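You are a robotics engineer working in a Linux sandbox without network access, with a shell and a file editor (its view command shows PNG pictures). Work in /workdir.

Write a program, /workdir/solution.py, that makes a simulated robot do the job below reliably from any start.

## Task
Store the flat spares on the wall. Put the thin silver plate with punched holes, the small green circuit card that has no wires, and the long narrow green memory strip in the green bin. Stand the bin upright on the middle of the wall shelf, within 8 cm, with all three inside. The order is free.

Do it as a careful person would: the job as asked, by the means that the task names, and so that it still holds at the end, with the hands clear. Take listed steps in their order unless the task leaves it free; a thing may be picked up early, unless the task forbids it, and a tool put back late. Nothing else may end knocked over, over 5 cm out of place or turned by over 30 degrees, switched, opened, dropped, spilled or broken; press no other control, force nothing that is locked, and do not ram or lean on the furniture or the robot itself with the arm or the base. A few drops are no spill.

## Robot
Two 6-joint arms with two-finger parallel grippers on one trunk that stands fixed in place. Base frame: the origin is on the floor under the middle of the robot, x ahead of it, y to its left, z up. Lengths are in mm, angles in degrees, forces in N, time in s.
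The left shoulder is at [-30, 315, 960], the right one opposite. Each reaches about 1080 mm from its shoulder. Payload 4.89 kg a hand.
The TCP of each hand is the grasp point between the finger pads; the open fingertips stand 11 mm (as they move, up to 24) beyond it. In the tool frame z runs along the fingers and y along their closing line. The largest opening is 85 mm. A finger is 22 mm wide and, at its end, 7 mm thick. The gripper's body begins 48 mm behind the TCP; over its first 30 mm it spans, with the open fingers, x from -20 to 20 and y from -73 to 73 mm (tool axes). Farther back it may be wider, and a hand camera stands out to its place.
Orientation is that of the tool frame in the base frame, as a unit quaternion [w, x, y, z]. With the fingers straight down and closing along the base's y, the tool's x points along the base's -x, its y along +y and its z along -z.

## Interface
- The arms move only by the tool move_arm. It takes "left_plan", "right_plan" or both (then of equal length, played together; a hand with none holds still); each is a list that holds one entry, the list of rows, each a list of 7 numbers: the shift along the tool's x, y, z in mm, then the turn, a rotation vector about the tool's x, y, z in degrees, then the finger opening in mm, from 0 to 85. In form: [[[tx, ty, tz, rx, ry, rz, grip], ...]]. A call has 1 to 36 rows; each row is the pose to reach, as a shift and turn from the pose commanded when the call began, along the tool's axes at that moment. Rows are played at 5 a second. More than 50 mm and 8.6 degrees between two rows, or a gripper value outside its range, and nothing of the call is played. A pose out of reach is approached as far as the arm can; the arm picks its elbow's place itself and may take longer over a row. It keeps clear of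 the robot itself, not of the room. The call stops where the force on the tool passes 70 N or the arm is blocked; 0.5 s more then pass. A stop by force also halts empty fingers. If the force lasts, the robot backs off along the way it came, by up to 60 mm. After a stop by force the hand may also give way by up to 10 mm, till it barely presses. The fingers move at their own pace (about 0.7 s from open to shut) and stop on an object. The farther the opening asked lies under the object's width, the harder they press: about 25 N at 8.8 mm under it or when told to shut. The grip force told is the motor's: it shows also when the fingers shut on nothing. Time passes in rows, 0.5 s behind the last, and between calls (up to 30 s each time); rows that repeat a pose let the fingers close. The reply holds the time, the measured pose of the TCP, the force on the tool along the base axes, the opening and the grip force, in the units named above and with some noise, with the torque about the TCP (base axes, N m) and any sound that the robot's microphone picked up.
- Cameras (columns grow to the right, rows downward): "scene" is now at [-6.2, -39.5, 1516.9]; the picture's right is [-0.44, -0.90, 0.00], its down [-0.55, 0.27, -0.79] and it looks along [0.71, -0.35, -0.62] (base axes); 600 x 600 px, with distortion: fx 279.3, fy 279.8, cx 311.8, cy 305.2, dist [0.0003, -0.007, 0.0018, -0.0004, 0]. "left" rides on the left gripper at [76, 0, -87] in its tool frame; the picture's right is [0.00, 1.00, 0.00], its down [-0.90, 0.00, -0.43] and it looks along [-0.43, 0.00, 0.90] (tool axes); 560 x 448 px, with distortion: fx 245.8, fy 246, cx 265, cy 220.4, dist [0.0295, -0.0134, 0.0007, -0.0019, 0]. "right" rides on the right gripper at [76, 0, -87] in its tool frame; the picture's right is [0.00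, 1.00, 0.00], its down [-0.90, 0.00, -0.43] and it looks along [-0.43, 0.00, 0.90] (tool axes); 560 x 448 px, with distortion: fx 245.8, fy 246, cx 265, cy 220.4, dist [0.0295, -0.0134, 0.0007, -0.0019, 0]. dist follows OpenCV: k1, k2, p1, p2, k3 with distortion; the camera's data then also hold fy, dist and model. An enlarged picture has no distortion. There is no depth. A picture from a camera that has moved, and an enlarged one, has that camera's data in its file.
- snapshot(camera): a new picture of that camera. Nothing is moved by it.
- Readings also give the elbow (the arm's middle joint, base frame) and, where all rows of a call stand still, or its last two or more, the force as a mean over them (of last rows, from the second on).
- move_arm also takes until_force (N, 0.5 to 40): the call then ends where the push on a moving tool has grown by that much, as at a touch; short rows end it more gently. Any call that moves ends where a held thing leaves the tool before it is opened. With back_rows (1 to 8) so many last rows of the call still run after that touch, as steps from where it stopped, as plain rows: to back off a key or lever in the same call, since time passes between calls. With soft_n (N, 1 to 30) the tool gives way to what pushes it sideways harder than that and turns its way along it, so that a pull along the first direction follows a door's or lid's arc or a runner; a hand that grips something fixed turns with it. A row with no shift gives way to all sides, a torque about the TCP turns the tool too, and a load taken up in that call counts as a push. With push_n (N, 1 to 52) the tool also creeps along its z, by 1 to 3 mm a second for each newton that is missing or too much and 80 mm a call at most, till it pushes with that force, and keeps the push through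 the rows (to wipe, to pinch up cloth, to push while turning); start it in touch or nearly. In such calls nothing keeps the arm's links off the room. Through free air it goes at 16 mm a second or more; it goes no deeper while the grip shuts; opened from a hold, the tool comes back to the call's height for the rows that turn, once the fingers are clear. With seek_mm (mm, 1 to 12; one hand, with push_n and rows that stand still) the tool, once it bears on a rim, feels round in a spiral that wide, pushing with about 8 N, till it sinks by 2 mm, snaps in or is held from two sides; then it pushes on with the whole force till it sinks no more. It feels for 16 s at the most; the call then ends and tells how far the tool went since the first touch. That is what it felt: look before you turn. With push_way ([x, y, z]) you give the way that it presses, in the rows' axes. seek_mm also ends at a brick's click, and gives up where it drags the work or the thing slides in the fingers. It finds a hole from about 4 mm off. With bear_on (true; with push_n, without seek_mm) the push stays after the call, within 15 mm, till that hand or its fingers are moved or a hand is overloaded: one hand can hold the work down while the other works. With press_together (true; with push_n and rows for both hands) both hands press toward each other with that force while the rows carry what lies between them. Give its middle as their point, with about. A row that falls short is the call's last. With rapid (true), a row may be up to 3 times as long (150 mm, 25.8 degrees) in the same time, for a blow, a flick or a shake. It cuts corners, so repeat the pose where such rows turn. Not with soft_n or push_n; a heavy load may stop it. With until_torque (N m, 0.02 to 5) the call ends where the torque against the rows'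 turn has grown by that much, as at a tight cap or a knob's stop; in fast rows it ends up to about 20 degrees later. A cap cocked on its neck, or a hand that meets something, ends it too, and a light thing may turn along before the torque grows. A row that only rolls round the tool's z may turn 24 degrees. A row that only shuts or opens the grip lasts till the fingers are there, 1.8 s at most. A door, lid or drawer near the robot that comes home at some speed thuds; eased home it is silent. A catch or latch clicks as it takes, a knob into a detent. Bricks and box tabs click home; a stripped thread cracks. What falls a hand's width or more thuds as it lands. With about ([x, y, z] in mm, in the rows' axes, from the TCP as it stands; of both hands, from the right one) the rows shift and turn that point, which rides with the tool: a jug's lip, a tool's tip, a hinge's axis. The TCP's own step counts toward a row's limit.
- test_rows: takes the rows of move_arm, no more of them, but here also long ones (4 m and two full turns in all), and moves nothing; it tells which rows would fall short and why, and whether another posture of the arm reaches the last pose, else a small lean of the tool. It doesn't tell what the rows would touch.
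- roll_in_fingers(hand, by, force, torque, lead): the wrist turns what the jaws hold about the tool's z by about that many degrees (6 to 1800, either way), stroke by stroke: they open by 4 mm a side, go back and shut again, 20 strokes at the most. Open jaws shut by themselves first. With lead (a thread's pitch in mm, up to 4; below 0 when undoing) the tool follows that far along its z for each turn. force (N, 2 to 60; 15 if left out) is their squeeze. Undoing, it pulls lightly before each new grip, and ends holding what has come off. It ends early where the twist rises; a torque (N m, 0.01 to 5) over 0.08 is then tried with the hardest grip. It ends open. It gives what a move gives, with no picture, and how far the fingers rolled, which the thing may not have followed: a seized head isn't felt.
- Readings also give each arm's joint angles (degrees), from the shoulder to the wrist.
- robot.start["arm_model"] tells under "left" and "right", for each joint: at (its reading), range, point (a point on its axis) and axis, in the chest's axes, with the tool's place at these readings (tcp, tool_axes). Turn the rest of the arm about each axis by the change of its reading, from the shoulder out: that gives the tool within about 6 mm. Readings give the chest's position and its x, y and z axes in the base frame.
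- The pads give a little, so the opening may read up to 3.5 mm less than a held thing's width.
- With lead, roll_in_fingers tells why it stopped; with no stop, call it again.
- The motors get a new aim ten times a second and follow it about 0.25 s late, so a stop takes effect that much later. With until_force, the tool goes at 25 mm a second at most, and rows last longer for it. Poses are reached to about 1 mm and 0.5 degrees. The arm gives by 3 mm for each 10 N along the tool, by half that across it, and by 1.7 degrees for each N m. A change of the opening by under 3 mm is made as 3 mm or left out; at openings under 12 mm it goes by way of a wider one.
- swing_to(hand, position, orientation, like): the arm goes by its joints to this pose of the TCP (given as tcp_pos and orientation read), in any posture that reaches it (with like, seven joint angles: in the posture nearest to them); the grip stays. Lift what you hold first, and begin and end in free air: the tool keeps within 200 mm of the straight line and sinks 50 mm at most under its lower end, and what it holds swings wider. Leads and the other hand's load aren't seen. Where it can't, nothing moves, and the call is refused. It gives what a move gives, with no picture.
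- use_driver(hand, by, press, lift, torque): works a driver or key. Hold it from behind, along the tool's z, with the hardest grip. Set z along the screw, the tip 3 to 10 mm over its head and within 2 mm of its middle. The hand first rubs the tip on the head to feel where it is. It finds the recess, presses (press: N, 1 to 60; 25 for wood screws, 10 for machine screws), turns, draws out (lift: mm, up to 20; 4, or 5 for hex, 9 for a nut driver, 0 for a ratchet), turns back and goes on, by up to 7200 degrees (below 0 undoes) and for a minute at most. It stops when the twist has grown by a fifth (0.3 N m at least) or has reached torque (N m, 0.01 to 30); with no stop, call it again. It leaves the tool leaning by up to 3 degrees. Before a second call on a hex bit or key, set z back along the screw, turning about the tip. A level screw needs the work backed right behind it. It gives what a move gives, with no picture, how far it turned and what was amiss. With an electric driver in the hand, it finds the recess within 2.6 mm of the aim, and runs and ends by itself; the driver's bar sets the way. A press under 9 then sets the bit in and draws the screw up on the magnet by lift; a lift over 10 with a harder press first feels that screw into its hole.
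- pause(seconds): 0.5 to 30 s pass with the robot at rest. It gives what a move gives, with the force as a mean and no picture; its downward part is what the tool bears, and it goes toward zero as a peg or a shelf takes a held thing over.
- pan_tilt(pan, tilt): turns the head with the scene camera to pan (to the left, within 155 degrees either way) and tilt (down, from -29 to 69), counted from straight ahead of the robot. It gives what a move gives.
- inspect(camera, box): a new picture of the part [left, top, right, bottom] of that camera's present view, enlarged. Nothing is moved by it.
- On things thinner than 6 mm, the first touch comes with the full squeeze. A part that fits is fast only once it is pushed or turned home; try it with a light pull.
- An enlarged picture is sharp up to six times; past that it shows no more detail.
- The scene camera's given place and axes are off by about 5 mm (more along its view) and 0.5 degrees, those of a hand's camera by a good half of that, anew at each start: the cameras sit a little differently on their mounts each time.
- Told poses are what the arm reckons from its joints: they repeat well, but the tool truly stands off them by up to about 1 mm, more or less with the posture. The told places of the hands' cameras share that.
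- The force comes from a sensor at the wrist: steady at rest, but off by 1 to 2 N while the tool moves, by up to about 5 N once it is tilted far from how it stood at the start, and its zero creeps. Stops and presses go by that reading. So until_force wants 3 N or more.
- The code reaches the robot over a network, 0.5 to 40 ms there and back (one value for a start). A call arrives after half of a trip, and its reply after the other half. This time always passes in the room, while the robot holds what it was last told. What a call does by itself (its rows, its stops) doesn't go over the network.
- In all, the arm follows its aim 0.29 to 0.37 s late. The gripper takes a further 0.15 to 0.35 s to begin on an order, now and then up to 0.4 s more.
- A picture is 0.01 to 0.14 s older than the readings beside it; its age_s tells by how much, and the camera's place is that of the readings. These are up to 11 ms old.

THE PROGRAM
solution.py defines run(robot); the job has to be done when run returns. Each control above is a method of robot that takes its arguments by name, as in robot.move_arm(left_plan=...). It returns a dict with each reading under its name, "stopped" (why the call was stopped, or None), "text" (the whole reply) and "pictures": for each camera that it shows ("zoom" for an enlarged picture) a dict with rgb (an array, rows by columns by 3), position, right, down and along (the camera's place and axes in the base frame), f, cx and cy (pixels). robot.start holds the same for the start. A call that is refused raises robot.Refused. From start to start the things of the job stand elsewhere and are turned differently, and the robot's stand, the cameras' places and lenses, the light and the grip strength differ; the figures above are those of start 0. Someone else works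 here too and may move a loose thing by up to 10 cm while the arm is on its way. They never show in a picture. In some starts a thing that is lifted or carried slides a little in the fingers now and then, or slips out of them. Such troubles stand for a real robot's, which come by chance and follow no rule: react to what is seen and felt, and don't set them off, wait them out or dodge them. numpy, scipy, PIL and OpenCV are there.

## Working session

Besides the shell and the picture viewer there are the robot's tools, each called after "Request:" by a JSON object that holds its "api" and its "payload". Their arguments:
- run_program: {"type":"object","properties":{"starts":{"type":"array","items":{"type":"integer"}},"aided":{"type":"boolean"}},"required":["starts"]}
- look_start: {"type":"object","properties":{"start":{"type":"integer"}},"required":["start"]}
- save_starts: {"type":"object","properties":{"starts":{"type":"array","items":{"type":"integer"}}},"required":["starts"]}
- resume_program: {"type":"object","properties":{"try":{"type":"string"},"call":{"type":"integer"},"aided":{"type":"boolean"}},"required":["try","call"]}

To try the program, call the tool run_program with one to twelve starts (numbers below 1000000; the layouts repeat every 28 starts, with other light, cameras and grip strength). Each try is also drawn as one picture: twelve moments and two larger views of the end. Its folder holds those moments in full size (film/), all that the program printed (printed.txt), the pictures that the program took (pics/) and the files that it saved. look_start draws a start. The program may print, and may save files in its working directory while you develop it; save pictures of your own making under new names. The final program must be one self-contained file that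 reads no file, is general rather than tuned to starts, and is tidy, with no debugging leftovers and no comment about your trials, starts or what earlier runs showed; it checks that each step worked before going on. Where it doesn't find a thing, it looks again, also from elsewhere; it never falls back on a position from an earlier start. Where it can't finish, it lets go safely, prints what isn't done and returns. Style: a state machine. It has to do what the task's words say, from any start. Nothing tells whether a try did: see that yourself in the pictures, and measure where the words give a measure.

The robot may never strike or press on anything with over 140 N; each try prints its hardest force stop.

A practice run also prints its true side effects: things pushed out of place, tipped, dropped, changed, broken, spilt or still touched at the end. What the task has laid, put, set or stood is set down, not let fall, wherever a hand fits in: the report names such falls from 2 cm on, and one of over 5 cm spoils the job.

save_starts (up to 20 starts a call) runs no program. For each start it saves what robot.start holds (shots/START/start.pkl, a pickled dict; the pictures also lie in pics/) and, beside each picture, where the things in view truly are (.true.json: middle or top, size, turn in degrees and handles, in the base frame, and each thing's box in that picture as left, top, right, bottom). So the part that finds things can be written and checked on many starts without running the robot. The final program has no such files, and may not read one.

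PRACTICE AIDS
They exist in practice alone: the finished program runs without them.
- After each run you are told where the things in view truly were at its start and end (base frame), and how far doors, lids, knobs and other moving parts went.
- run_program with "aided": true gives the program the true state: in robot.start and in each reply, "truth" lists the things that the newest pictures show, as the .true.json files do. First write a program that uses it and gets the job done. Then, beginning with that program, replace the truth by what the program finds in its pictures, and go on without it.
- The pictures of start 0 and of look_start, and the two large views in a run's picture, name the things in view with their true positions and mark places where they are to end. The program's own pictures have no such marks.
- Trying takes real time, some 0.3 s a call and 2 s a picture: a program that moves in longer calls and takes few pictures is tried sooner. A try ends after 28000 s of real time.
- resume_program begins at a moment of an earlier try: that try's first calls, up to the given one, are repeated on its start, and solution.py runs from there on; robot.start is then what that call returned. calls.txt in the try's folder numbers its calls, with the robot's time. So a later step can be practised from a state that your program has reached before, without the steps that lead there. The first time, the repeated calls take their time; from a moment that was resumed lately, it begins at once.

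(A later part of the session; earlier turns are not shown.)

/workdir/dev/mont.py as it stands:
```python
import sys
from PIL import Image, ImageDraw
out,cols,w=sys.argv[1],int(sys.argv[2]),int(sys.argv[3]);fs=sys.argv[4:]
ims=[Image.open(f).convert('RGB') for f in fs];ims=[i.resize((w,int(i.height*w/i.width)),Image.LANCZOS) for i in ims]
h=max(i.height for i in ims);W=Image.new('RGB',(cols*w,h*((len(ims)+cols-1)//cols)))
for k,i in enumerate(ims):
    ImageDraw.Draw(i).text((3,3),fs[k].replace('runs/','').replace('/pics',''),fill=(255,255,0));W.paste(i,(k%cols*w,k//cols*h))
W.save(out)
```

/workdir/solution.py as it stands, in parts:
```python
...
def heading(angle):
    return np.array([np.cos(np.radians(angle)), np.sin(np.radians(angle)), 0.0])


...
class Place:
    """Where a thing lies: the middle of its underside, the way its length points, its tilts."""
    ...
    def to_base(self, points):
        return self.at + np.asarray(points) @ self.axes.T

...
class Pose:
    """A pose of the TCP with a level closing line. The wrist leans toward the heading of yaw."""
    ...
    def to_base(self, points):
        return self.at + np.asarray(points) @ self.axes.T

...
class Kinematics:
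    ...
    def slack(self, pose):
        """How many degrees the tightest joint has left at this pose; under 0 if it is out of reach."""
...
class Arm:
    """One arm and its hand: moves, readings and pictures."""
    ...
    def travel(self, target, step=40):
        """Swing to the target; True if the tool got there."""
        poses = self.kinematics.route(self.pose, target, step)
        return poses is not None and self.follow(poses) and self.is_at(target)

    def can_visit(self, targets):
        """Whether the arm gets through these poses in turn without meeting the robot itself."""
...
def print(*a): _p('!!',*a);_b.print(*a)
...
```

```bash
cd /workdir && sed -n '/== carry_part silver/,$p' runs/013_start2/trace.txt | cut -c1-165 | uniq -w 60 | awk '/ test /{if(n++<3)print;next}{n=0;print}' | head -120; echo; sed -n '/== measure_edge memory/,/== recover/p' runs/013_start16/trace.txt | cut -c1-165 | awk '/ test /{if(n++<3)print;next}{n=0;print}' | head -80
```

```text
== carry_part silver plate cpu 10
     25 t63.2 r n17 [282.9, -21.0, 1000.8] F[-0.3, 0.2, -0.1] w48.0/20.9
     27 t66.5 r n13 [379.4, -176.1, 1000.6] F[-0.1, -0.3, 0.2] w48.0/21.2
     28 snapshot #5
    fit_bin  [377.8, -221.1, 759.9] yaw 90.3 score 0.91 ERR [-2.2, -1.1, -0.1] 0.3 tilt 0
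== lay_part silver plate cpu 10
     29 t67.7 r n2 [377.9, -177.3, 1000.6] F[-0.1, -0.4, 0.3] w48.0/20.9
     30 t76.5 r n23 [377.8, -176.6, 793.7] F[0.2, -0.8, 1.3] w42.0/0.1 stopped in row 12 (right hand): the held thing left the tool; the commanded
!! The silver plate slipped out of the fingers.
== check_part silver plate cpu 10
     32 t78.7 r n7 [377.9, -176.8, 919.7] F[0.2, -0.2, -0.1] w42.0/0.1
     33 t82.0 r n13 [410.0, -220.5, 960.6] F[0.1, 0.6, 1.1] w85.3/0.0
     34 snapshot #6
    fit_bin  [378.1, -222.6, 759.9] yaw 90.1 score 0.97 ERR [-1.9, -2.6, -0.1] 0.1 tilt 0
    find_in_bin silver plate [381.3, -219.6, 768.4] yaw 266.6 score 0.86 ERR [-2.7, -3.6, 4.4] -0.4 tilt 0
== choose_part silver plate cpu 11
== measure_edge circuit card cpu 11
== approach_part circuit card cpu 11
     36 t85.1 r n9 [480.7, -517.0, 920.5] F[-0.7, 0.3, 0.8] w85.3/0.1
     37 snapshot #7
    fit_bin  [378.2, -220.8, 759.9] yaw 89.9 score 0.69 ERR [-1.8, -0.8, -0.1] -0.1 tilt 0
    fit circuit card [453.9, -535.9, 759.1] yaw 221.1 score 0.79 ERR [-0.1, -2.9, -0.9] 0.1 tilt 0
    identify circuit card [453.9, -536.0, 759.1] yaw 221.1 score 0.90 ERR [-0.1, -3.0, -0.9] 0.1 tilt 0
== grip_part circuit card cpu 11
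     39 t86.7 r n2 [479.8, -513.5, 919.9] F[-0.2, -0.5, 0.4] w68.5/0.1
     40 t95.3 r n24 [480.1, -513.8, 778.6] F[-0.4, -0.1, 1.2] w68.5/0.1 stopped in row 23 (right hand): touch
     41 t96.4 r n2 [478.9, -513.7, 786.0] F[-0.7, 0.2, -0.1] w68.5/0.1
     42 t99.0 r n3 [479.0, -513.7, 786.1] F[-0.5, 0.0, 0.0] w40.5/23.5
== carry_part circuit card cpu 11
     43 t101.3 r n11 [479.6, -513.3, 930.7] F[-0.6, -0.1, 0.4] w30.0/0.1 stopped in row 9 (right hand): the held thing left the tool; the commanded 
!! The circuit card slipped out of the fingers.
== check_part circuit card cpu 11
     45 t103.8 r n9 [410.3, -222.8, 960.0] F[0.5, 0.2, 0.7] w85.3/0.0
     46 snapshot #8
    fit_bin  [378.0, -223.0, 759.9] yaw 89.9 score 0.96 ERR [-2.0, -3.0, -0.1] -0.1 tilt 0
    find_in_bin circuit card [392.2, -295.4, 766.0] yaw 272.8 score 0.52 ERR [-79.8, 238.6, 6.0] -48.2 tilt 0
== choose_part circuit card cpu 12
== measure_edge memory strip cpu 12
     48 t107.3 r n11 [194.2, -510.7, 1010.1] F[1.2, -0.6, 1.0] w85.3/0.1
     49 snapshot #9
    find_edge  [226.1, -233.5, 759.9] yaw -90.1 score 0.15 spots 50
== approach_part memory strip cpu 12
     51 t118.5 r n9 [440.4, -671.8, 960.3] F[0.1, -0.4, 1.0] w85.3/0.0
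     52 snapshot #10
    fit_bin  [375.5, -218.5, 759.9] yaw 90.1 score 0.53 ERR [-4.5, 1.5, -0.1] 0.1 tilt 0
    fit memory strip [402.9, -669.8, 757.7] yaw 346.9 score 0.77 ERR [-3.1, -3.8, -2.3] -0.1 tilt 0
    identify memory strip [402.9, -669.8, 757.7] yaw 347.0 score 0.88 ERR [-3.1, -3.8, -2.3] -0.0 tilt 0
!! The memory strip lies where no hand gets at it.
== choose_part memory strip cpu 30
== measure_edge memory strip cpu 30
     54 t130.2 r n9 [193.1, -511.3, 1010.2] F[1.5, -0.9, 0.5] w85.3/0.0
     55 snapshot #11
    find_edge  [225.6, -233.5, 759.9] yaw -90.1 score 0.16 spots 49
== approach_part memory strip cpu 30
     57 t141.7 r n9 [434.3, -669.9, 959.5] F[0.3, 0.5, 0.6] w85.3/0.0
     58 snapshot #12
    fit_bin  [375.6, -218.4, 759.9] yaw 90.2 score 0.52 ERR [-4.4, 1.6, -0.1] 0.2 tilt 0
    fit memory strip [403.1, -669.7, 757.9] yaw 346.9 score 0.77 ERR [-2.9, -3.7, -2.1] -0.1 tilt 0
    identify memory strip [403.1, -669.7, 757.9] yaw 347.0 score 0.88 ERR [-2.9, -3.7, -2.1] -0.0 tilt 0
!! The memory strip lies where no hand gets at it.
== choose_part memory strip cpu 48
== measure_shelf  cpu 48
     60 t154.9 r n18 [552.2, -228.8, 1410.3] F[-1.1, -1.1, -1.4] w85.3/0.0
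     61 snapshot #13
    find_shelf  [853.3, -233.1, 1196.9] yaw -89.8 score 0.00 ERR [3.3, -3.1, -1.1] 0.2 tilt None
== check_contents  cpu 48
     63 t157.9 r n11 [409.8, -223.1, 1039.8] F[0.5, 0.1, 1.2] w85.3/0.1
     64 snapshot #14
    fit_bin  [377.9, -221.7, 759.9] yaw 89.9 score 0.97 ERR [-2.1, -1.7, -0.1] -0.1 tilt 0
    find_in_bin silver plate [381.2, -219.3, 769.0] yaw 266.5 score 0.85 ERR [-2.8, -3.3, 5.0] -0.5 tilt 0
    find_in_bin circuit card [392.6, -291.9, 791.3] yaw 280.7 score 0.54 ERR [-79.4, 242.1, 31.3] -40.3 tilt 0
    fit_bin  [377.9, -221.7, 759.9] yaw 89.9 score 0.97 ERR [-2.1, -1.7, -0.1] -0.1 tilt 0
== approach_bin  cpu 48
     66 t161.5 r n9 [351.5, -122.3, 899.6] F[-1.4, -0.2, -0.3] w32.1/0.1
     67 snapshot #15
    fit_bin  [381.6, -224.8, 759.9] yaw 89.6 score 0.86 ERR [1.6, -4.8, -0.1] -0.4 tilt 0
== grip_bin  cpu 49
     68 t165.7 r n5 [374.7, -123.7, 822.4] F[-0.5, -0.7, -0.1] w32.1/0.1
     69 t167.6 r n3 [374.6, -123.7, 822.4] F[-1.1, -0.6, -0.2] w2.8/36.0
== carry_bin  cpu 49
     70 t171.8 r n17 [373.7, -123.7, 1293.8] F[-1.1, -0.9, -2.6] w3.2/35.8
     71 t175.7 r n16 [811.2, -134.5, 1294.5] F[-1.6, -0.1, -2.8] w3.2/36.6
     72 t177.8 r n3 [841.4, -133.8, 1294.0] F[-1.5, -0.5, -2.2] w3.2/36.5
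== stand_bin  cpu 49
     73 t181.0 r n36 [840.9, -134.5, 1274.0] F[-0.8, -0.4, -2.8] w2.8/36.3 stopped in row 12 (right hand): touch
     74 t182.8 r n3 [840.9, -134.5, 1274.0] F[-0.7, -0.4, -1.4] w32.1/0.1
     75 t185.1 r n8 [784.2, -135.6, 1355.8] F[-0.7, -0.8, -1.0] w32.1/0.1
== check_bin  cpu 49
     76 t190.0 r n21 [222.3, -699.4, 1357.1] F[-0.3, -0.2, 0.3] w85.3/0.2
     77 pan_tilt #15
     78 snapshot #16
    fit_bin  [873.5, -228.8, 1196.9] yaw -90.9 score 0.99 ERR [26.5, 4.2, -1.1] -0.9 tilt 0
    fit_bin  [873.4, -228.9, 1196.9] yaw -90.9 score 0.99 ERR [26.4, 4.1, -1.1] -0.9 tilt 0
    fit_bin  [873.5, -228.9, 1196.9] yaw -90.9 score 0.99 ERR [26.5, 4.1, -1.1] -0.9 tilt 0
== finish  cpu 49
!! Not done: the memory strip wasn't seen in the bin

== measure_edge memory strip cpu 11
     test l left hand would fall short: row 5, 6, 7 (row 5: the arm would meet the other arm; short by 34.0 mm and 0.0 degrees; no clear posture reaches the last 
     test l left hand would fall short: row 4, 5, 6, 7 (row 4: the arm would meet the other arm; short by 12.0 mm and 1.0 degrees; no clear posture reaches the la
     test l left hand would fall short: row 5, 6, 7 (row 5: the arm would meet the other arm; short by 20.0 mm and 2.0 degrees; no clear posture reaches the last 
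     45 t94.5 l n29 [218.5, 698.9, 1356.0] F[0.5, -0.6, -0.3] w85.2/0.1
     test l left hand would fall short: row 25, 26, 27, 28, 29, 30, 31, 32, 33 (row 25: the arm would meet the other arm; short by 18.0 mm and 3.0 degrees; no cle
     test l left hand would fall short: row 29, 30 (row 29: the arm would meet the other arm; short by 15.0 mm and 1.0 degrees; no clear posture reaches the last 
     49 t98.2 r n15 [202.5, -300.5, 1009.9] F[-0.2, 0.3, -0.1] w85.2/0.0
     50 snapshot #7
    find_edge  [230.0, -221.1, 759.7] yaw -90.0 score 0.29 spots 63
== approach_part memory strip cpu 11
     52 t103.4 r n10 [493.2, -484.2, 958.7] F[-1.2, 0.7, -0.5] w85.2/0.0
     53 snapshot #8
    fit_bin  [380.9, -218.0, 759.7] yaw 91.1 score 0.94 ERR [0.9, 2.0, -0.3] 1.1 tilt 0
    fit memory strip [456.3, -474.2, 757.0] yaw 483.5 score 0.79 ERR [1.3, 0.8, -3.0] 0.5 tilt 0
    identify memory strip [456.2, -474.2, 757.0] yaw 483.5 score 0.88 ERR [1.2, 0.8, -3.0] 0.5 tilt 0
!! The memory strip lies where no hand gets at it.
== choose_part memory strip cpu 16
== measure_edge circuit card cpu 16
== approach_part circuit card cpu 16
     55 t108.7 r n7 [281.2, -590.9, 920.6] F[-0.1, 2.2, -1.9] w85.2/0.1
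     56 snapshot #9
    fit_bin  [381.9, -217.2, 759.7] yaw 90.2 score 0.93 ERR [1.9, 2.8, -0.3] 0.2 tilt 0
    fit circuit card [272.6, -580.8, 760.1] yaw 381.9 score 0.78 ERR [-0.4, 0.2, 0.1] 0.9 tilt 0
    identify circuit card [272.6, -580.7, 760.1] yaw 381.9 score 0.88 ERR [-0.4, 0.3, 0.1] 0.9 tilt 0
== slide_part circuit card cpu 17
     58 t111.3 r n2 [280.1, -586.6, 919.2] F[0.3, 1.2, -1.8] w0.0/19.2
     59 t118.5 r n24 [280.8, -586.0, 788.6] F[0.3, 1.4, 0.1] w0.0/14.0 stopped in row 17 (right hand): touch
     60 t122.4 r n16 [339.1, -586.9, 788.1] F[-3.6, 0.3, 9.2] w0.0/14.2
     61 t124.4 r n7 [338.2, -586.6, 916.6] F[-0.8, 1.7, -1.9] w0.0/19.3
== approach_part circuit card cpu 17
     63 t126.2 r n4 [331.9, -581.9, 920.2] F[0.7, 1.2, -0.8] w85.2/0.0
     64 snapshot #10
    fit_bin  [381.8, -217.8, 759.7] yaw 90.0 score 0.92 ERR [1.8, 2.2, -0.3] -0.0 tilt 0
    fit circuit card [331.9, -582.4, 758.3] yaw 381.7 score 0.77 ERR [0.9, -0.4, -1.7] 0.7 tilt 0
    identify circuit card [331.9, -582.4, 758.3] yaw 381.7 score 0.88 ERR [0.9, -0.4, -1.7] 0.7 tilt 0
== grip_part circuit card cpu 18
     66 t129.1 r n9 [308.5, -591.1, 919.7] F[0.2, 0.2, -0.7] w68.5/0.1
     67 t137.5 r n24 [308.6, -592.5, 780.1] F[-0.2, 0.5, 0.0] w68.5/0.2 stopped in row 22 (right hand): touch
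     68 t138.5 r n2 [308.1, -591.1, 787.9] F[-0.2, 0.2, -0.8] w68.5/0.1
     69 t141.0 r n3 [308.1, -591.2, 787.9] F[-0.4, 0.1, -0.6] w40.0/23.5
== carry_part circuit card cpu 18
     70 t143.6 r n10 [309.0, -591.7, 946.9] F[0.0, 0.5, -0.9] w40.0/23.1
     72 t146.5 r n11 [381.9, -219.6, 946.8] F[-0.2, -1.6, -0.1] w40.0/23.2
     73 snapshot #11
    fit_bin  [380.7, -218.2, 759.7] yaw 90.0 score 0.97 ERR [0.7, 1.8, -0.3] -0.0 tilt 0
== lay_part circuit card cpu 18
     74 t147.6 r n2 [381.4, -217.3, 946.9] F[-0.2, -0.7, 0.8] w40.0/23.0
     75 t155.4 r n22 [381.6, -217.5, 794.9] F[-0.7, -0.3, 1.6] w40.0/23.7 stopped in row 15 (right hand): touch
     76 t156.5 r n2 [381.7, -217.5, 795.7] F[-0.1, -0.2, 0.1] w40.0/22.8
     77 t158.1 r n3 [381.7, -217.5, 795.7] F[0.0, -0.8, 0.6] w46.0/0.0
     78 t160.0 r n6 [381.1, -217.4, 919.9] F[-0.6, -0.8, 0.6] w46.0/0.1
== check_part circuit card cpu 18
     80 t163.2 r n13 [413.3, -218.8, 959.7] F[-0.4, 0.4, -0.6] w85.2/0.1
     81 snapshot #12
    fit_bin  [381.8, -218.6, 759.7] yaw 90.0 score 0.97 ERR [1.8, 1.4, -0.3] -0.0 tilt 0
    find_in_bin circuit card [381.8, -193.7, 772.6] yaw 89.0 score 0.78 ERR [1.8, -0.7, 5.6] -0.0 tilt 0
== choose_part circuit card cpu 19
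== measure_edge memory strip cpu 19
     83 t165.9 r n8 [201.9, -372.8, 1009.6] F[0.1, 0.5, -0.8] w84.8/0.1
     84 snapshot #13
    find_edge  [229.5, -221.1, 759.7] yaw -90.0 score 0.24 spots 56
== approach_part memory strip cpu 19
!! APPROACH_PART: the right hand didn't get through
== recover memory strip cpu 19
== measure_edge memory strip cpu 19
     89 t171.7 r n10 [201.9, -373.0, 1008.7] F[0.2, 0.1, -0.6] w84.8/0.1
     90 snapshot #15
    find_edge  [229.0, -221.1, 759.7] yaw -90.0 score 0.25 spots 67
== approach_part memory strip cpu 19
!! APPROACH_PART: the right hand didn't get through
== recover memory strip cpu 20
== measure_edge memory strip cpu 20
     95 t177.5 r n10 [201.0, -371.5, 1010.1] F[-0.1, 0.4, -0.1] w84.8/0.0
     96 snapshot #17
    find_edge  [229.5, -221.1, 759.7] yaw -90.0 score 0.25 spots 56
== approach_part memory strip cpu 20
!! APPROACH_PART: the right hand didn't get through
== recover memory strip cpu 20
== measure_edge memory strip cpu 20
```

```bash
cd /workdir && cat > dev/ex6.py <<'E'
def run(robot):
    t=robot.start['truth'];T={x['name']:x for x in (t['things'] if isinstance(t,dict) else t)}
    S=Place(np.array([*T['parts shelf']['top'][:2],760]),T['parts shelf']['yaw'])
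    L,R=Arm(robot,'left'),Arm(robot,'right');L.travel(L.rest)
    for u,yaw in ((450,90),(600,90),(600,150),(750,90),(750,0),(560,180)):
        p=Pose(S.to_base((u,-470,250))+32*heading(S.yaw+yaw),S.yaw+yaw,25)
        if yaw==180: p=Pose(S.to_base((u,-450,160)),S.yaw+yaw,0)
        print(u,yaw,R.kinematics.slack(p),R.can_visit([p]) and R.travel(p));robot.snapshot(camera='right')
E
cat src/[1-4]_*.py dev/ex6.py > solution.py
```

```text
(no output)
```

Request:
{"api": "run_program", "payload": {"starts": [16], "aided": true}}

```text
start 16: the program ran to its end; ended at 24 s after 19 calls; force stops 0; side effects: none; picture: runs/014_start16/film.png
truly, at the start (base frame, mm): port plate middle [380.0, -19.0, 761.0], turned 156.0 degrees; board bin middle [380.0, -220.0, 802.0], turned 0.0 degrees; scrap card middle [273.0, -581.0, 766.0], turned 21.0 degrees; memory module middle [455.0, -475.0, 761.0], turned 123.0 degrees; parts shelf top [850.0, -230.0, 1198.0], turned -90.0 degrees
truly, at the end (base frame, mm): port plate middle [380.0, -19.0, 761.0], turned 156.0 degrees; board bin middle [380.0, -220.0, 802.0], turned 0.0 degrees; scrap card middle [273.0, -581.0, 766.0], turned 21.0 degrees; memory module middle [455.0, -475.0, 761.0], turned 123.0 degrees; parts shelf top [850.0, -230.0, 1198.0], turned -90.0 degrees; mobile phone middle [612.0, -806.0, 765.0], turned -71.0 degrees; flat screwdriver middle [633.0, -620.0, 772.0], turned 5.0 degrees; hard disk middle [600.0, -505.0, 773.0], turned -84.0 degrees; steel cover middle [794.0, -918.0, 803.0], turned -30.0 degrees; copper coil middle [573.0, -402.0, 778.0], turned -70.0 degrees
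truly, parts that move: ctrl key slides from 0 (shut) to 4 (open) mm: -0 at the start, -0 to -0 on the way, -0 at the end; shift key slides from 0 (shut) to 4 (open) mm: -0 at the start, -0 to -0 on the way, -0 at the end; caps key slides from 0 (shut) to 4 (open) mm: -0 at the start, -0 to -0 on the way, -0 at the end; sys key slides from 0 (shut) to 4 (open) mm: -0 at the start, -0 to -0 on the way, -0 at the end; tab key slides from 0 (shut) to 4 (open) mm: -0 at the start, -0 to -0 on the way, -0 at the end; tick key slides from 0 (shut) to 4 (open) mm: -0 at the start, -0 to -0 on the way, -0 at the end; fan wheel turns from 0 (shut) to 360 (open) degrees: 0 at the start, 0 to 0 on the way, 0 at the end; a key slides from 0 (shut) to 4 (open) mm: -0 at the start, -0 to -0 on the way, -0 at the end
450 90 32.660225697132134 True
600 90 45.36445271442082 True
600 150 27.666606001271987 True
750 90 55.21937289432503 True
750 0 45.49974167583457 True
560 180 15.098445723158989 True
```

```bash
cd /workdir && python3 dev/mont.py /tmp/m.png 3 560 $(ls runs/014_start16/pics/*.png | tail -6); ls runs/014_start16/pics/*.png | tail -6
```

```text
runs/014_start16/pics/005_right.png
runs/014_start16/pics/009_right.png
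runs/014_start16/pics/012_right.png
runs/014_start16/pics/015_right.png
runs/014_start16/pics/019_right.png
runs/014_start16/pics/023_right.png
```

```bash
cd /workdir && ls && wc -l src/*.py && cat build.sh && cat src/1_head.py && cat dev/edit.py dev/lib.py
```

```text
__pycache__
build.sh
dev
pics
runs
shots
solution.py
src
start0
tab.py
  119 src/1_head.py
  302 src/2_see.py
  261 src/3_move.py
  290 src/4_plan.py
  499 src/5_job.py
 1471 total
#!/bin/bash
# build.sh [final]
cd /workdir; cat src/[1-5]_*.py > solution.py; [ "$1" = final ] || cat dev/trace.py >> solution.py; python3 -m py_compile solution.py && wc -l solution.py
"""Put three flat spares in the green bin and stand the bin on the middle of the wall shelf.

The fingers can't get under a thing that lies flat, and a hold on its bare edge is too slight to
carry it by. So the card is taken by its connector, and the plate and the strip are first drawn
to the bench's edge and taken where they jut out.

Lengths are in mm, angles in degrees, forces in N; places are in the robot's base frame.
The file runs from seeing (View, find_*, fit_*) over moving (Kinematics, Arm) and planning
(Planner) to the state machine (Job).
"""
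from collections import Counter
from dataclasses import dataclass, replace
from enum import Enum, auto
from functools import cached_property, lru_cache
from itertools import islice, product

import cv2
import numpy as np
from scipy.ndimage import map_coordinates
from scipy.optimize import least_squares, minimize
from scipy.spatial.transform import Rotation


# ------------------------------------------------------------------ the things of the job

@dataclass(frozen=True)
class Part:
    """A flat spare, with u along it and v across it, both from its middle."""
    name: str
    length: float
    width: float
    height: float
    squeeze: float        # how far under the width the fingers are told to shut
    marks: tuple          # its holes or components, as (u0, u1, v0, v1)
    silver: bool = False
    handle: tuple = ()    # (u, width) of a block that stands up from it

    @property
    def held_width(self):
        return self.handle[1] if self.handle else self.width


PLATE = Part("silver plate", 158, 48, 3, squeeze=6, silver=True,
             marks=((-67, -55, -17, -4), (-67, -55, 4, 17), (-41, 11, -17, -4), (-41, -9, 4, 17),
                    (24, 38, -15, 16), (49, 64, -15, 16)))
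STRIP = Part("memory strip", 133, 30, 2.5, squeeze=5,
             marks=((-64, 64, -15, -11.5), *((u - 5.5, u + 5.5, -4, 9) for u in range(-56, 57, 16))))
CARD = Part("circuit card", 85, 55, 13, squeeze=7, handle=(-32, 40),
            marks=((-38, -26, -20, 20), (-19, 3, -11, 11), (25, 32, -10, -3), (15, 22, 8, 16)))
PARTS = (PLATE, STRIP, CARD)

BIN_LENGTH, BIN_WIDTH, BIN_HEIGHT, BIN_WALL, BIN_CORNER = 200, 150, 85, 3, 12
SHELF_LENGTH, SHELF_DEPTH, SHELF_THICKNESS = 600, 210, 18
USUAL_BENCH_HEIGHT = 750  # only seeds the fit that measures the bench


# ------------------------------------------------------------------ geometry

UP = np.array([0.0, 0.0, 1.0])


def turn(axis, angle):
    return Rotation.from_euler(axis, angle, degrees=True).as_matrix()


def wrap(angle, period=360):
    return (angle + period / 2) % period - period / 2


def heading(angle):
    return np.array([np.cos(np.radians(angle)), np.sin(np.radians(angle)), 0.0])


def bearing(vector):
    return float(np.degrees(np.arctan2(vector[1], vector[0])))


@dataclass(frozen=True)
class Place:
    """Where a thing lies: the middle of its underside, the way its length points, its tilts."""
    at: np.ndarray
    yaw: float
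    pitch: float = 0.0
    roll: float = 0.0
    score: float = 0.0

    @cached_property
    def axes(self):
        return turn("ZYX", (self.yaw, self.pitch, self.roll))

    @property
    def tilt(self):
        return float(np.hypot(self.pitch, self.roll))

    def to_base(self, points):
        return self.at + np.asarray(points) @ self.axes.T

    def to_local(self, points):
        return (np.asarray(points) - self.at) @ self.axes

    def near(self, other, distance, angle):
        return (np.linalg.norm((self.at - other.at)[:2]) < distance
                and abs(wrap(self.yaw - other.yaw, 180)) < angle)


def climb(score, place, steps):
    """The best-scoring place near the given one. Steps: x, y, z, yaw, pitch, roll; 0 holds one."""
    simplex = np.array([row for row in np.diag(np.array(steps, float)) if row.any()])

    def varied(amounts):
        change = amounts @ simplex
        return Place(place.at + change[:3], *(change[3:] + (place.yaw, place.pitch, place.roll)))

    start = np.vstack([np.zeros(len(simplex)), np.eye(len(simplex))])
    best = minimize(lambda amounts: -score(varied(amounts)), start[0], method="Nelder-Mead",
                    options=dict(initial_simplex=start, xatol=0.03, fatol=1e-4))
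    return replace(varied(best.x), score=-best.fun)


def sub(f,a,b):
    f='/workdir/src/'+f;s=open(f).read();assert s.count(a)==1,(f,a,s.count(a));open(f,'w').write(s.replace(a,b))
def span(f,a,z,b):
    f='/workdir/src/'+f;s=open(f).read();i=s.index(a);j=s.index(z,i+1) if z else len(s);open(f,'w').write(s[:i]+b+s[j:])
import pickle,json,glob,time,sys,os
exec(''.join(open(f).read() for f in sorted(glob.glob('/workdir/src/[1-5]_*.py'))))
np.set_printoptions(precision=1,suppress=True,linewidth=200)
def load(f):
    p={k:(np.array(v) if isinstance(v,list) else v) for k,v in json.load(open(f+'.json')).items()};p['rgb']=cv2.imread(f+'.png')[...,::-1].copy();return p
NAMES={PLATE:('port plate',90),STRIP:('memory module',180),CARD:('scrap card',0),'bin':('board bin',90)}
def tplace(e,key):
    t=e['truth'].get(NAMES[key][0])
    return t and Place(np.array([*t['centre'][:2],t['foot_top_z'][0]]),t['yaw']+NAMES[key][1])
def entries(run):
    for e,f in zip(json.load(open(run+'/log.json'))[1:],sorted(glob.glob(run+'/pics/*.png'))[3:]):
        e['file']=f[:-4];yield e
def earm(e,side=None):
    a=Arm.__new__(Arm);a.side=side or e['cams'][0];a.reading=e['reading'];return a
def eview(e,spot=None):
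    p=load(e['file'])
    return earm(e).view_of(p,spot) if e['cams'][0] in('left','right') else View(p,spot)
def gray(a): return np.repeat((np.clip(a,0,1)*255).astype(np.uint8)[...,None],3,2).copy()
```

```bash
cd /workdir && cat src/2_see.py
```

```text
# ------------------------------------------------------------------ seeing

PART_MATCH = 0.62   # least correlation of a part's pattern with a picture from afar,
CLOSE_MATCH = 0.70  # with one from right above it,
MARKS_MATCH = 0.50  # and of its marks alone, without its outline
BIN_MATCH = 0.66    # least share of the bin's visible outline that runs along a green edge


class View:
    """A picture with its camera's model and colour maps that don't depend on the light.

    Colours count from that of the pale background: the bench round bench_spot, if one is given.
    """

    def __init__(self, picture, bench_spot=None):
        self.position = np.array(picture["position"], float)
        self.axes = np.array([picture["right"], picture["down"], picture["along"]], float)
        self.focal = np.array([picture["f"], picture.get("fy", picture["f"])], float)
        self.centre = np.array([picture["cx"], picture["cy"]], float)
        self.distortion = np.array(picture.get("dist", np.zeros(5)), float)
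        smooth = cv2.GaussianBlur(np.asarray(picture["rgb"], np.float32), (0, 0), 0.9)
        red, green, blue = np.moveaxis(np.log(smooth + 4), 2, 0)
        light = (red + green + blue) / 3
        layers = np.array([light, green - (red + blue) / 2, blue - red])
        background = layers.reshape(3, -1)
        if bench_spot is not None:
            pixels = self.project(level_grid(bench_spot, 250, 5).reshape(-1, 3))
            pixels = pixels[sample(light, pixels) > 0]
            if len(pixels) > 500:
                background = np.array([sample(layer, pixels) for layer in layers])
        low, high = np.percentile(background[0], (70, 95))
        pale = np.median(background[:, (background[0] >= low) & (background[0] <= high)], axis=1)
        self.light, self.green, self.blue = layers - pale[:, None, None]
        self.visible = np.ones(light.shape, np.float32)

    def project(self, points):
        local = (np.asarray(points) - self.position) @ self.axes.T
        x, y = np.moveaxis(local[..., :2] / np.maximum(local[..., 2:], 1.0), -1, 0)
        k1, k2, p1, p2, k3 = self.distortion
        r2 = np.minimum(x * x + y * y, 3.0)
        radial = 1 + r2 * (k1 + r2 * (k2 + r2 * k3)) + np.clip(2 * p1 * y + 2 * p2 * x, -0.1, 0.1)
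        return self.centre + self.focal * np.stack([x * radial + p2 * r2, y * radial + p1 * r2], -1)

    def rays(self, pixels):
        flat = ((np.asarray(pixels, float) - self.centre) / self.focal).reshape(-1, 1, 2)
        flat = cv2.undistortPoints(flat, np.eye(3), self.distortion)[:, 0]
        return np.c_[flat, np.ones(len(flat))] @ self.axes

    def on_level(self, pixels, height):
        rays = self.rays(pixels)
        return self.position + rays * (height - self.position[2]) / np.minimum(rays[:, 2:], -1e-3)

    def hide(self, points):
        """Leave out of all fits what lies behind the convex body with these corners."""
        outline = cv2.convexHull(np.clip(self.project(points), -5000, 5000).astype(np.int32))
        cv2.fillConvexPoly(self.visible, outline, 0)

    def hide_beyond(self, edge):
        """Leave out of all fits what is seen past the bench's front edge."""
        rays = self.rays(np.argwhere(np.ones_like(self.visible))[:, ::-1])
        outward = np.cross(edge.at - self.position, heading(edge.yaw))
        self.visible *= (rays @ outward < 0).reshape(self.visible.shape)

    def colour_of(self, part, in_bin):
        """How much each pixel has the part's colour rather than that under it, about 0 to 1."""
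        green = np.clip(self.green / 0.25, 0, 1)
        if not part.silver:
            return green
        return 1 - green if in_bin else np.clip(-self.green / 0.05, -0.4, 1.6) * (self.light > -0.9)


def sample(image, pixels):
    return map_coordinates(image, [pixels[..., 1], pixels[..., 0]], order=1)


def level_grid(middle, radius, pitch):
    steps = np.arange(-round(radius / pitch), round(radius / pitch) + 1) * pitch
    x, y = np.meshgrid(steps, steps, indexing="ij")
    return np.asarray(middle) + np.stack([x, y, np.zeros_like(x)], -1)


def pattern(part, points, softness):
    """1 where the part shows its own colour, 0 on its marks and around it."""
    def inside(u0, u1, v0, v1):
        u, v = points[..., 0], points[..., 1]
        depth = np.minimum(np.minimum(u - u0, u1 - u), np.minimum(v - v0, v1 - v))
        return np.clip(0.5 + depth / softness, 0, 1)

    body = inside(-part.length / 2, part.length / 2, -part.width / 2, part.width / 2)
    return np.clip(body - sum(inside(*mark) for mark in part.marks), 0, 1).astype(np.float32)


def footprint(length, width, pitch):
    u, v = np.meshgrid(np.linspace(-length / 2, length / 2, int(length / pitch) + 2),
                       np.linspace(-width / 2, width / 2, int(width / pitch) + 2))
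    return np.c_[u.ravel(), v.ravel(), np.zeros(u.size)]


@lru_cache(maxsize=None)
def turned_patterns(part, pitch, margin):
    """(yaw, pattern less its mean, area that it covers) all round."""
    stack = []
    for yaw in range(0, 360, 8):
        points = level_grid(np.zeros(3), part.length / 2 + 18, pitch) @ turn("z", yaw)
        area = ((abs(points[..., 0]) < part.length / 2 + margin)
                & (abs(points[..., 1]) < part.width / 2 + margin))
        drawn = pattern(part, points, 2.5 * pitch)
        drawn = (drawn - drawn[area].mean()) * area
        stack.append((yaw, drawn / np.linalg.norm(drawn), area.astype(np.float32)))
    return stack


class PartMatcher:
    """Correlates a part's pattern, and a margin round it, with a view."""

    def __init__(self, view, part, in_bin=False):
        self.view, self.part = view, part
        self.colour = view.colour_of(part, in_bin)
        self.margin = 0 if in_bin and not part.silver else 10

    def fit(self, guess, steps=(3, 3, 0, 3, 0, 0), margin=None):
        view, part = self.view, self.part
        margin = self.margin if margin is None else margin
        points = footprint(part.length + 2 * margin, part.width + 2 * margin, 2.0)
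        pixel = np.linalg.norm(guess.at - view.position) / view.focal[0]
        drawn = pattern(part, points, max(3.0, 3.5 * pixel))

        def match(place):
            pixels = view.project(place.to_base(points + UP))
            weight = sample(view.visible, pixels)
            if weight.mean() < 0.5:
                return weight.mean() - 1
            spread = np.cov(drawn, sample(self.colour, pixels), aweights=weight)
            return spread[0, 1] / np.sqrt((spread[0, 0] + 1e-6) * (spread[1, 1] + 0.01))

        return climb(match, guess, steps)

    def find(self, middle, radius, pitch=3.0):
        """The best match on the level of middle, within radius of it."""
        grid = level_grid(middle, radius + self.part.length / 2, pitch)
        plan = sample(self.colour * self.view.visible, self.view.project(grid)).astype(np.float32)
        best, yaws = np.zeros_like(plan), np.zeros_like(plan)
        for yaw, drawn, area in turned_patterns(self.part, pitch, self.margin):
            total, squares = cv2.filter2D(plan, -1, area), cv2.filter2D(plan * plan, -1, area)
            spread = np.maximum(squares - total ** 2 / area.sum(), 0) + 0.01 * area.sum()
            match = cv2.filter2D(plan, -1, drawn) / np.sqrt(spread)
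            yaws[match > best] = yaw
            best = np.maximum(best, match)
        best[np.linalg.norm(grid - middle, axis=-1) > radius] = 0
        fits = []
        for _ in range(4):
            peak = np.unravel_index(best.argmax(), best.shape)
            fits += [self.fit(Place(grid[peak], float(yaws[peak]) + about)) for about in (0, 180)]
            best[np.linalg.norm(grid - grid[peak], axis=-1) < 4 * pitch] = 0
        return max(fits, key=lambda place: place.score)

    def identify(self, middle, radius):
        """From close by: the part's place, its height too, if both outline and marks agree; or None."""
        place = self.fit(self.find(middle, radius), (3, 3, 5, 3, 0, 0))
        marks = self.fit(place, (1, 1, 0, 1, 0, 0), margin=0)
        return place if place.score > CLOSE_MATCH and marks.score > MARKS_MATCH else None


def find_in_bin(view, part, bin_place):
    matcher = PartMatcher(view, part, in_bin=True)
    place = matcher.find(bin_place.at + 2 * BIN_WALL * UP, (BIN_LENGTH - part.length) / 2 + 35, pitch=2.0)
    return matcher.fit(place, (2, 2, 4, 2, 0, 0))


@lru_cache(maxsize=None)
def bin_corners(grown=0.0):
    corners = []
    for angle in range(0, 360, 90):
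        middle = np.sign(heading(angle + 45)) * (BIN_LENGTH / 2 - BIN_CORNER, BIN_WIDTH / 2 - BIN_CORNER, 0)
        corners += [middle + (BIN_CORNER + grown) * heading(angle + part) + height * UP
                    for part in (0, 30, 60, 90) for height in (0, BIN_HEIGHT)]
    return np.array(corners)


def bin_outline(view, place):
    """Evenly spaced pixels on the bin's outline, and the outward normal at each."""
    hull = cv2.convexHull(view.project(place.to_base(bin_corners())).astype(np.float32))[:, 0]
    hull = np.vstack([hull, hull[:1]])
    run = np.r_[0, np.cumsum(np.linalg.norm(np.diff(hull, axis=0), axis=1))]
    stations = np.linspace(0, run[-1], 240, endpoint=False)
    pixels = np.c_[np.interp(stations, run, hull[:, 0]), np.interp(stations, run, hull[:, 1])]
    along = np.roll(pixels, -1, 0) - np.roll(pixels, 1, 0)
    return pixels, along[:, ::-1] * (1, -1) / (np.linalg.norm(along, axis=1, keepdims=True) + 1e-9)


def fit_bin(views, guess, steps=(1, 1, 0, 0.5, 0, 0)):
    """Refine the bin's place till its outline has green inside and none outside in all views."""
    greens = [np.clip((view.green - 0.06) / 0.12, 0, 1) for view in views]

    def match(place, band, shares=(0.25, 0.5, 0.75, 1.0)):
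        found = counted = 0.0
        for view, green in zip(views, greens):
            pixels, normals = bin_outline(view, place)
            reach = max(3.5, band * view.focal[0] / np.linalg.norm(guess.at - view.position))
            offsets = normals * reach * np.array(shares)[:, None, None]
            weight = sample(view.visible, pixels - offsets) * sample(view.visible, pixels + offsets)
            found += np.mean(weight * (sample(green, pixels - offsets) - sample(green, pixels + offsets)))
            counted += np.mean(weight)
        return found / max(counted, 0.3)

    place = guess
    for band in (40, 20, 9):
        place = climb(lambda trial: match(trial, band), place, np.array(steps) * band / 2)
    return replace(place, score=match(place, 9, (0.75, 1.0)))


def find_bin(view, height):
    """The best match for the bin standing on that level, or None if nothing large is green."""
    mask = ((view.green > 0.11) & (view.visible > 0)).astype(np.uint8)
    mask = cv2.morphologyEx(mask, cv2.MORPH_OPEN, np.ones((3, 3)))
    fits = []
    for contour in cv2.findContours(mask, cv2.RETR_EXTERNAL, cv2.CHAIN_APPROX_SIMPLE)[0]:
        points = view.on_level(contour[:, 0], height + 0.7 * BIN_HEIGHT)
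        middle, sides, yaw = cv2.minAreaRect(points[:, :2].astype(np.float32))
        if min(sides) > 0.5 * BIN_WIDTH and 0.7 * BIN_LENGTH < max(sides) < 2.2 * BIN_LENGTH:
            fits += [fit_bin([view], Place(np.r_[middle, height], yaw + extra)) for extra in (0, 45, 90, 135)]
    return max(fits, key=lambda place: place.score, default=None)


def find_shelf(view, bench_height):
    """The middle of the shelf's top, from the ends of its level blue front edge; or None.

    The place's second axis points at the wall.
    """
    mask = ((view.blue > 0.45) & (view.light < -0.5) & (view.visible > 0)).astype(np.uint8)
    count, labels, stats, _ = cv2.connectedComponentsWithStats(mask)
    found = []
    for label in range(1, count):
        if stats[label, cv2.CC_STAT_WIDTH] < 80:
            continue
        pixels = np.argwhere(labels == label)[:, ::-1].astype(float)
        middle = pixels.mean(axis=0)
        along = np.linalg.svd(pixels - middle, full_matrices=False)[2][0]
        run = (pixels - middle) @ along
        beyond = middle + np.outer([run.min() - 6, run.max() + 6], along)
        if sample(view.visible, beyond).min() < 1:
            continue
        rays = view.rays(middle + np.outer([run.min() - 1, run.max() + 1], along))
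        if rays[:, 2].max() > -0.05:
            continue
        rays /= -rays[:, 2:]
        ends = rays * SHELF_LENGTH / np.linalg.norm(rays[1] - rays[0])
        thickness = len(pixels) * SHELF_LENGTH / np.ptp(run) ** 2
        edge = view.position + ends.mean(axis=0) + SHELF_THICKNESS / 2 * UP
        if 0.4 < thickness / SHELF_THICKNESS < 2 and edge[2] > bench_height + 2 * BIN_HEIGHT:
            yaw = bearing(ends[1] - ends[0])
            yaw += 180 * (heading(yaw + 90) @ ends[0] < 0)
            found.append(Place(edge + SHELF_DEPTH / 2 * heading(yaw + 90), wrap(yaw)))

    def elevation(shelf):
        return (shelf.at - view.position)[2] / np.linalg.norm(shelf.at - view.position)

    return max(found, key=elevation, default=None)


def find_edge(view, guess, doubt):
    """The bench's blue front edge within doubt of a guess, and the spots along it that show it whole.

    The place lies on the edge, with its second axis pointing at the wall. None if there is no edge.
    """
    along, across = np.arange(-400, 401, 5), np.arange(-doubt - 20, doubt + 21)
    grid = np.stack([*np.meshgrid(along, across), np.zeros((len(across), len(along)))], -1)
    band = round(4 * np.linalg.norm(guess.at - view.position) / view.focal[0])
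    best = None, ()
    for yaw in guess.yaw + np.arange(-4, 4.1, 0.2):
        pixels = view.project(Place(guess.at, yaw).to_base(grid))
        blue, light, visible = (sample(layer, pixels) for layer in (view.blue, view.light, view.visible))
        pale_beyond = np.roll((light > -0.6) & (visible > 0.99), -band, axis=0)
        drop = np.clip(blue - np.roll(blue, -band, axis=0), 0, 1) * pale_beyond * visible
        row = drop.mean(axis=1).argmax()
        shown = drop[row] > 0.15
        if shown.sum() > 25 and (best[0] is None or drop[row].mean() > best[0].score):
            fall = np.diff(blue[row:row + band + 1, shown].mean(axis=1))
            at = Place(guess.at, yaw).to_base((0, across[row] + fall.argmin() + 0.5, 0))
            best = Place(at, yaw, score=drop[row].mean()), along[np.convolve(shown, np.ones(19), "same") > 15]
    return best


class BenchMap:
    """Where the bench is bare, as last seen from above."""
    PITCH, RADIUS = 5, 1100

    def __init__(self):
        self.points = level_grid(np.zeros(3), self.RADIUS, self.PITCH)
        self.bare = np.zeros(self.points.shape[:2], np.float32)

    def update(self, view, height):
        pixels = view.project(self.points + height * UP)
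        plain = (abs(view.green) < 0.08) & (abs(view.blue) < 0.35) & (abs(view.light) < 0.45)
        plain = cv2.medianBlur(sample(plain.astype(np.float32), pixels), 3)
        known = (sample(view.visible, pixels) > 0.99) & (sample(view.green, pixels) < 0.08)
        self.bare[known] = plain[known]

    def is_bare(self, points):
        return sample(self.bare, (points[:, 1::-1] + self.RADIUS) / self.PITCH) > 0.5
```

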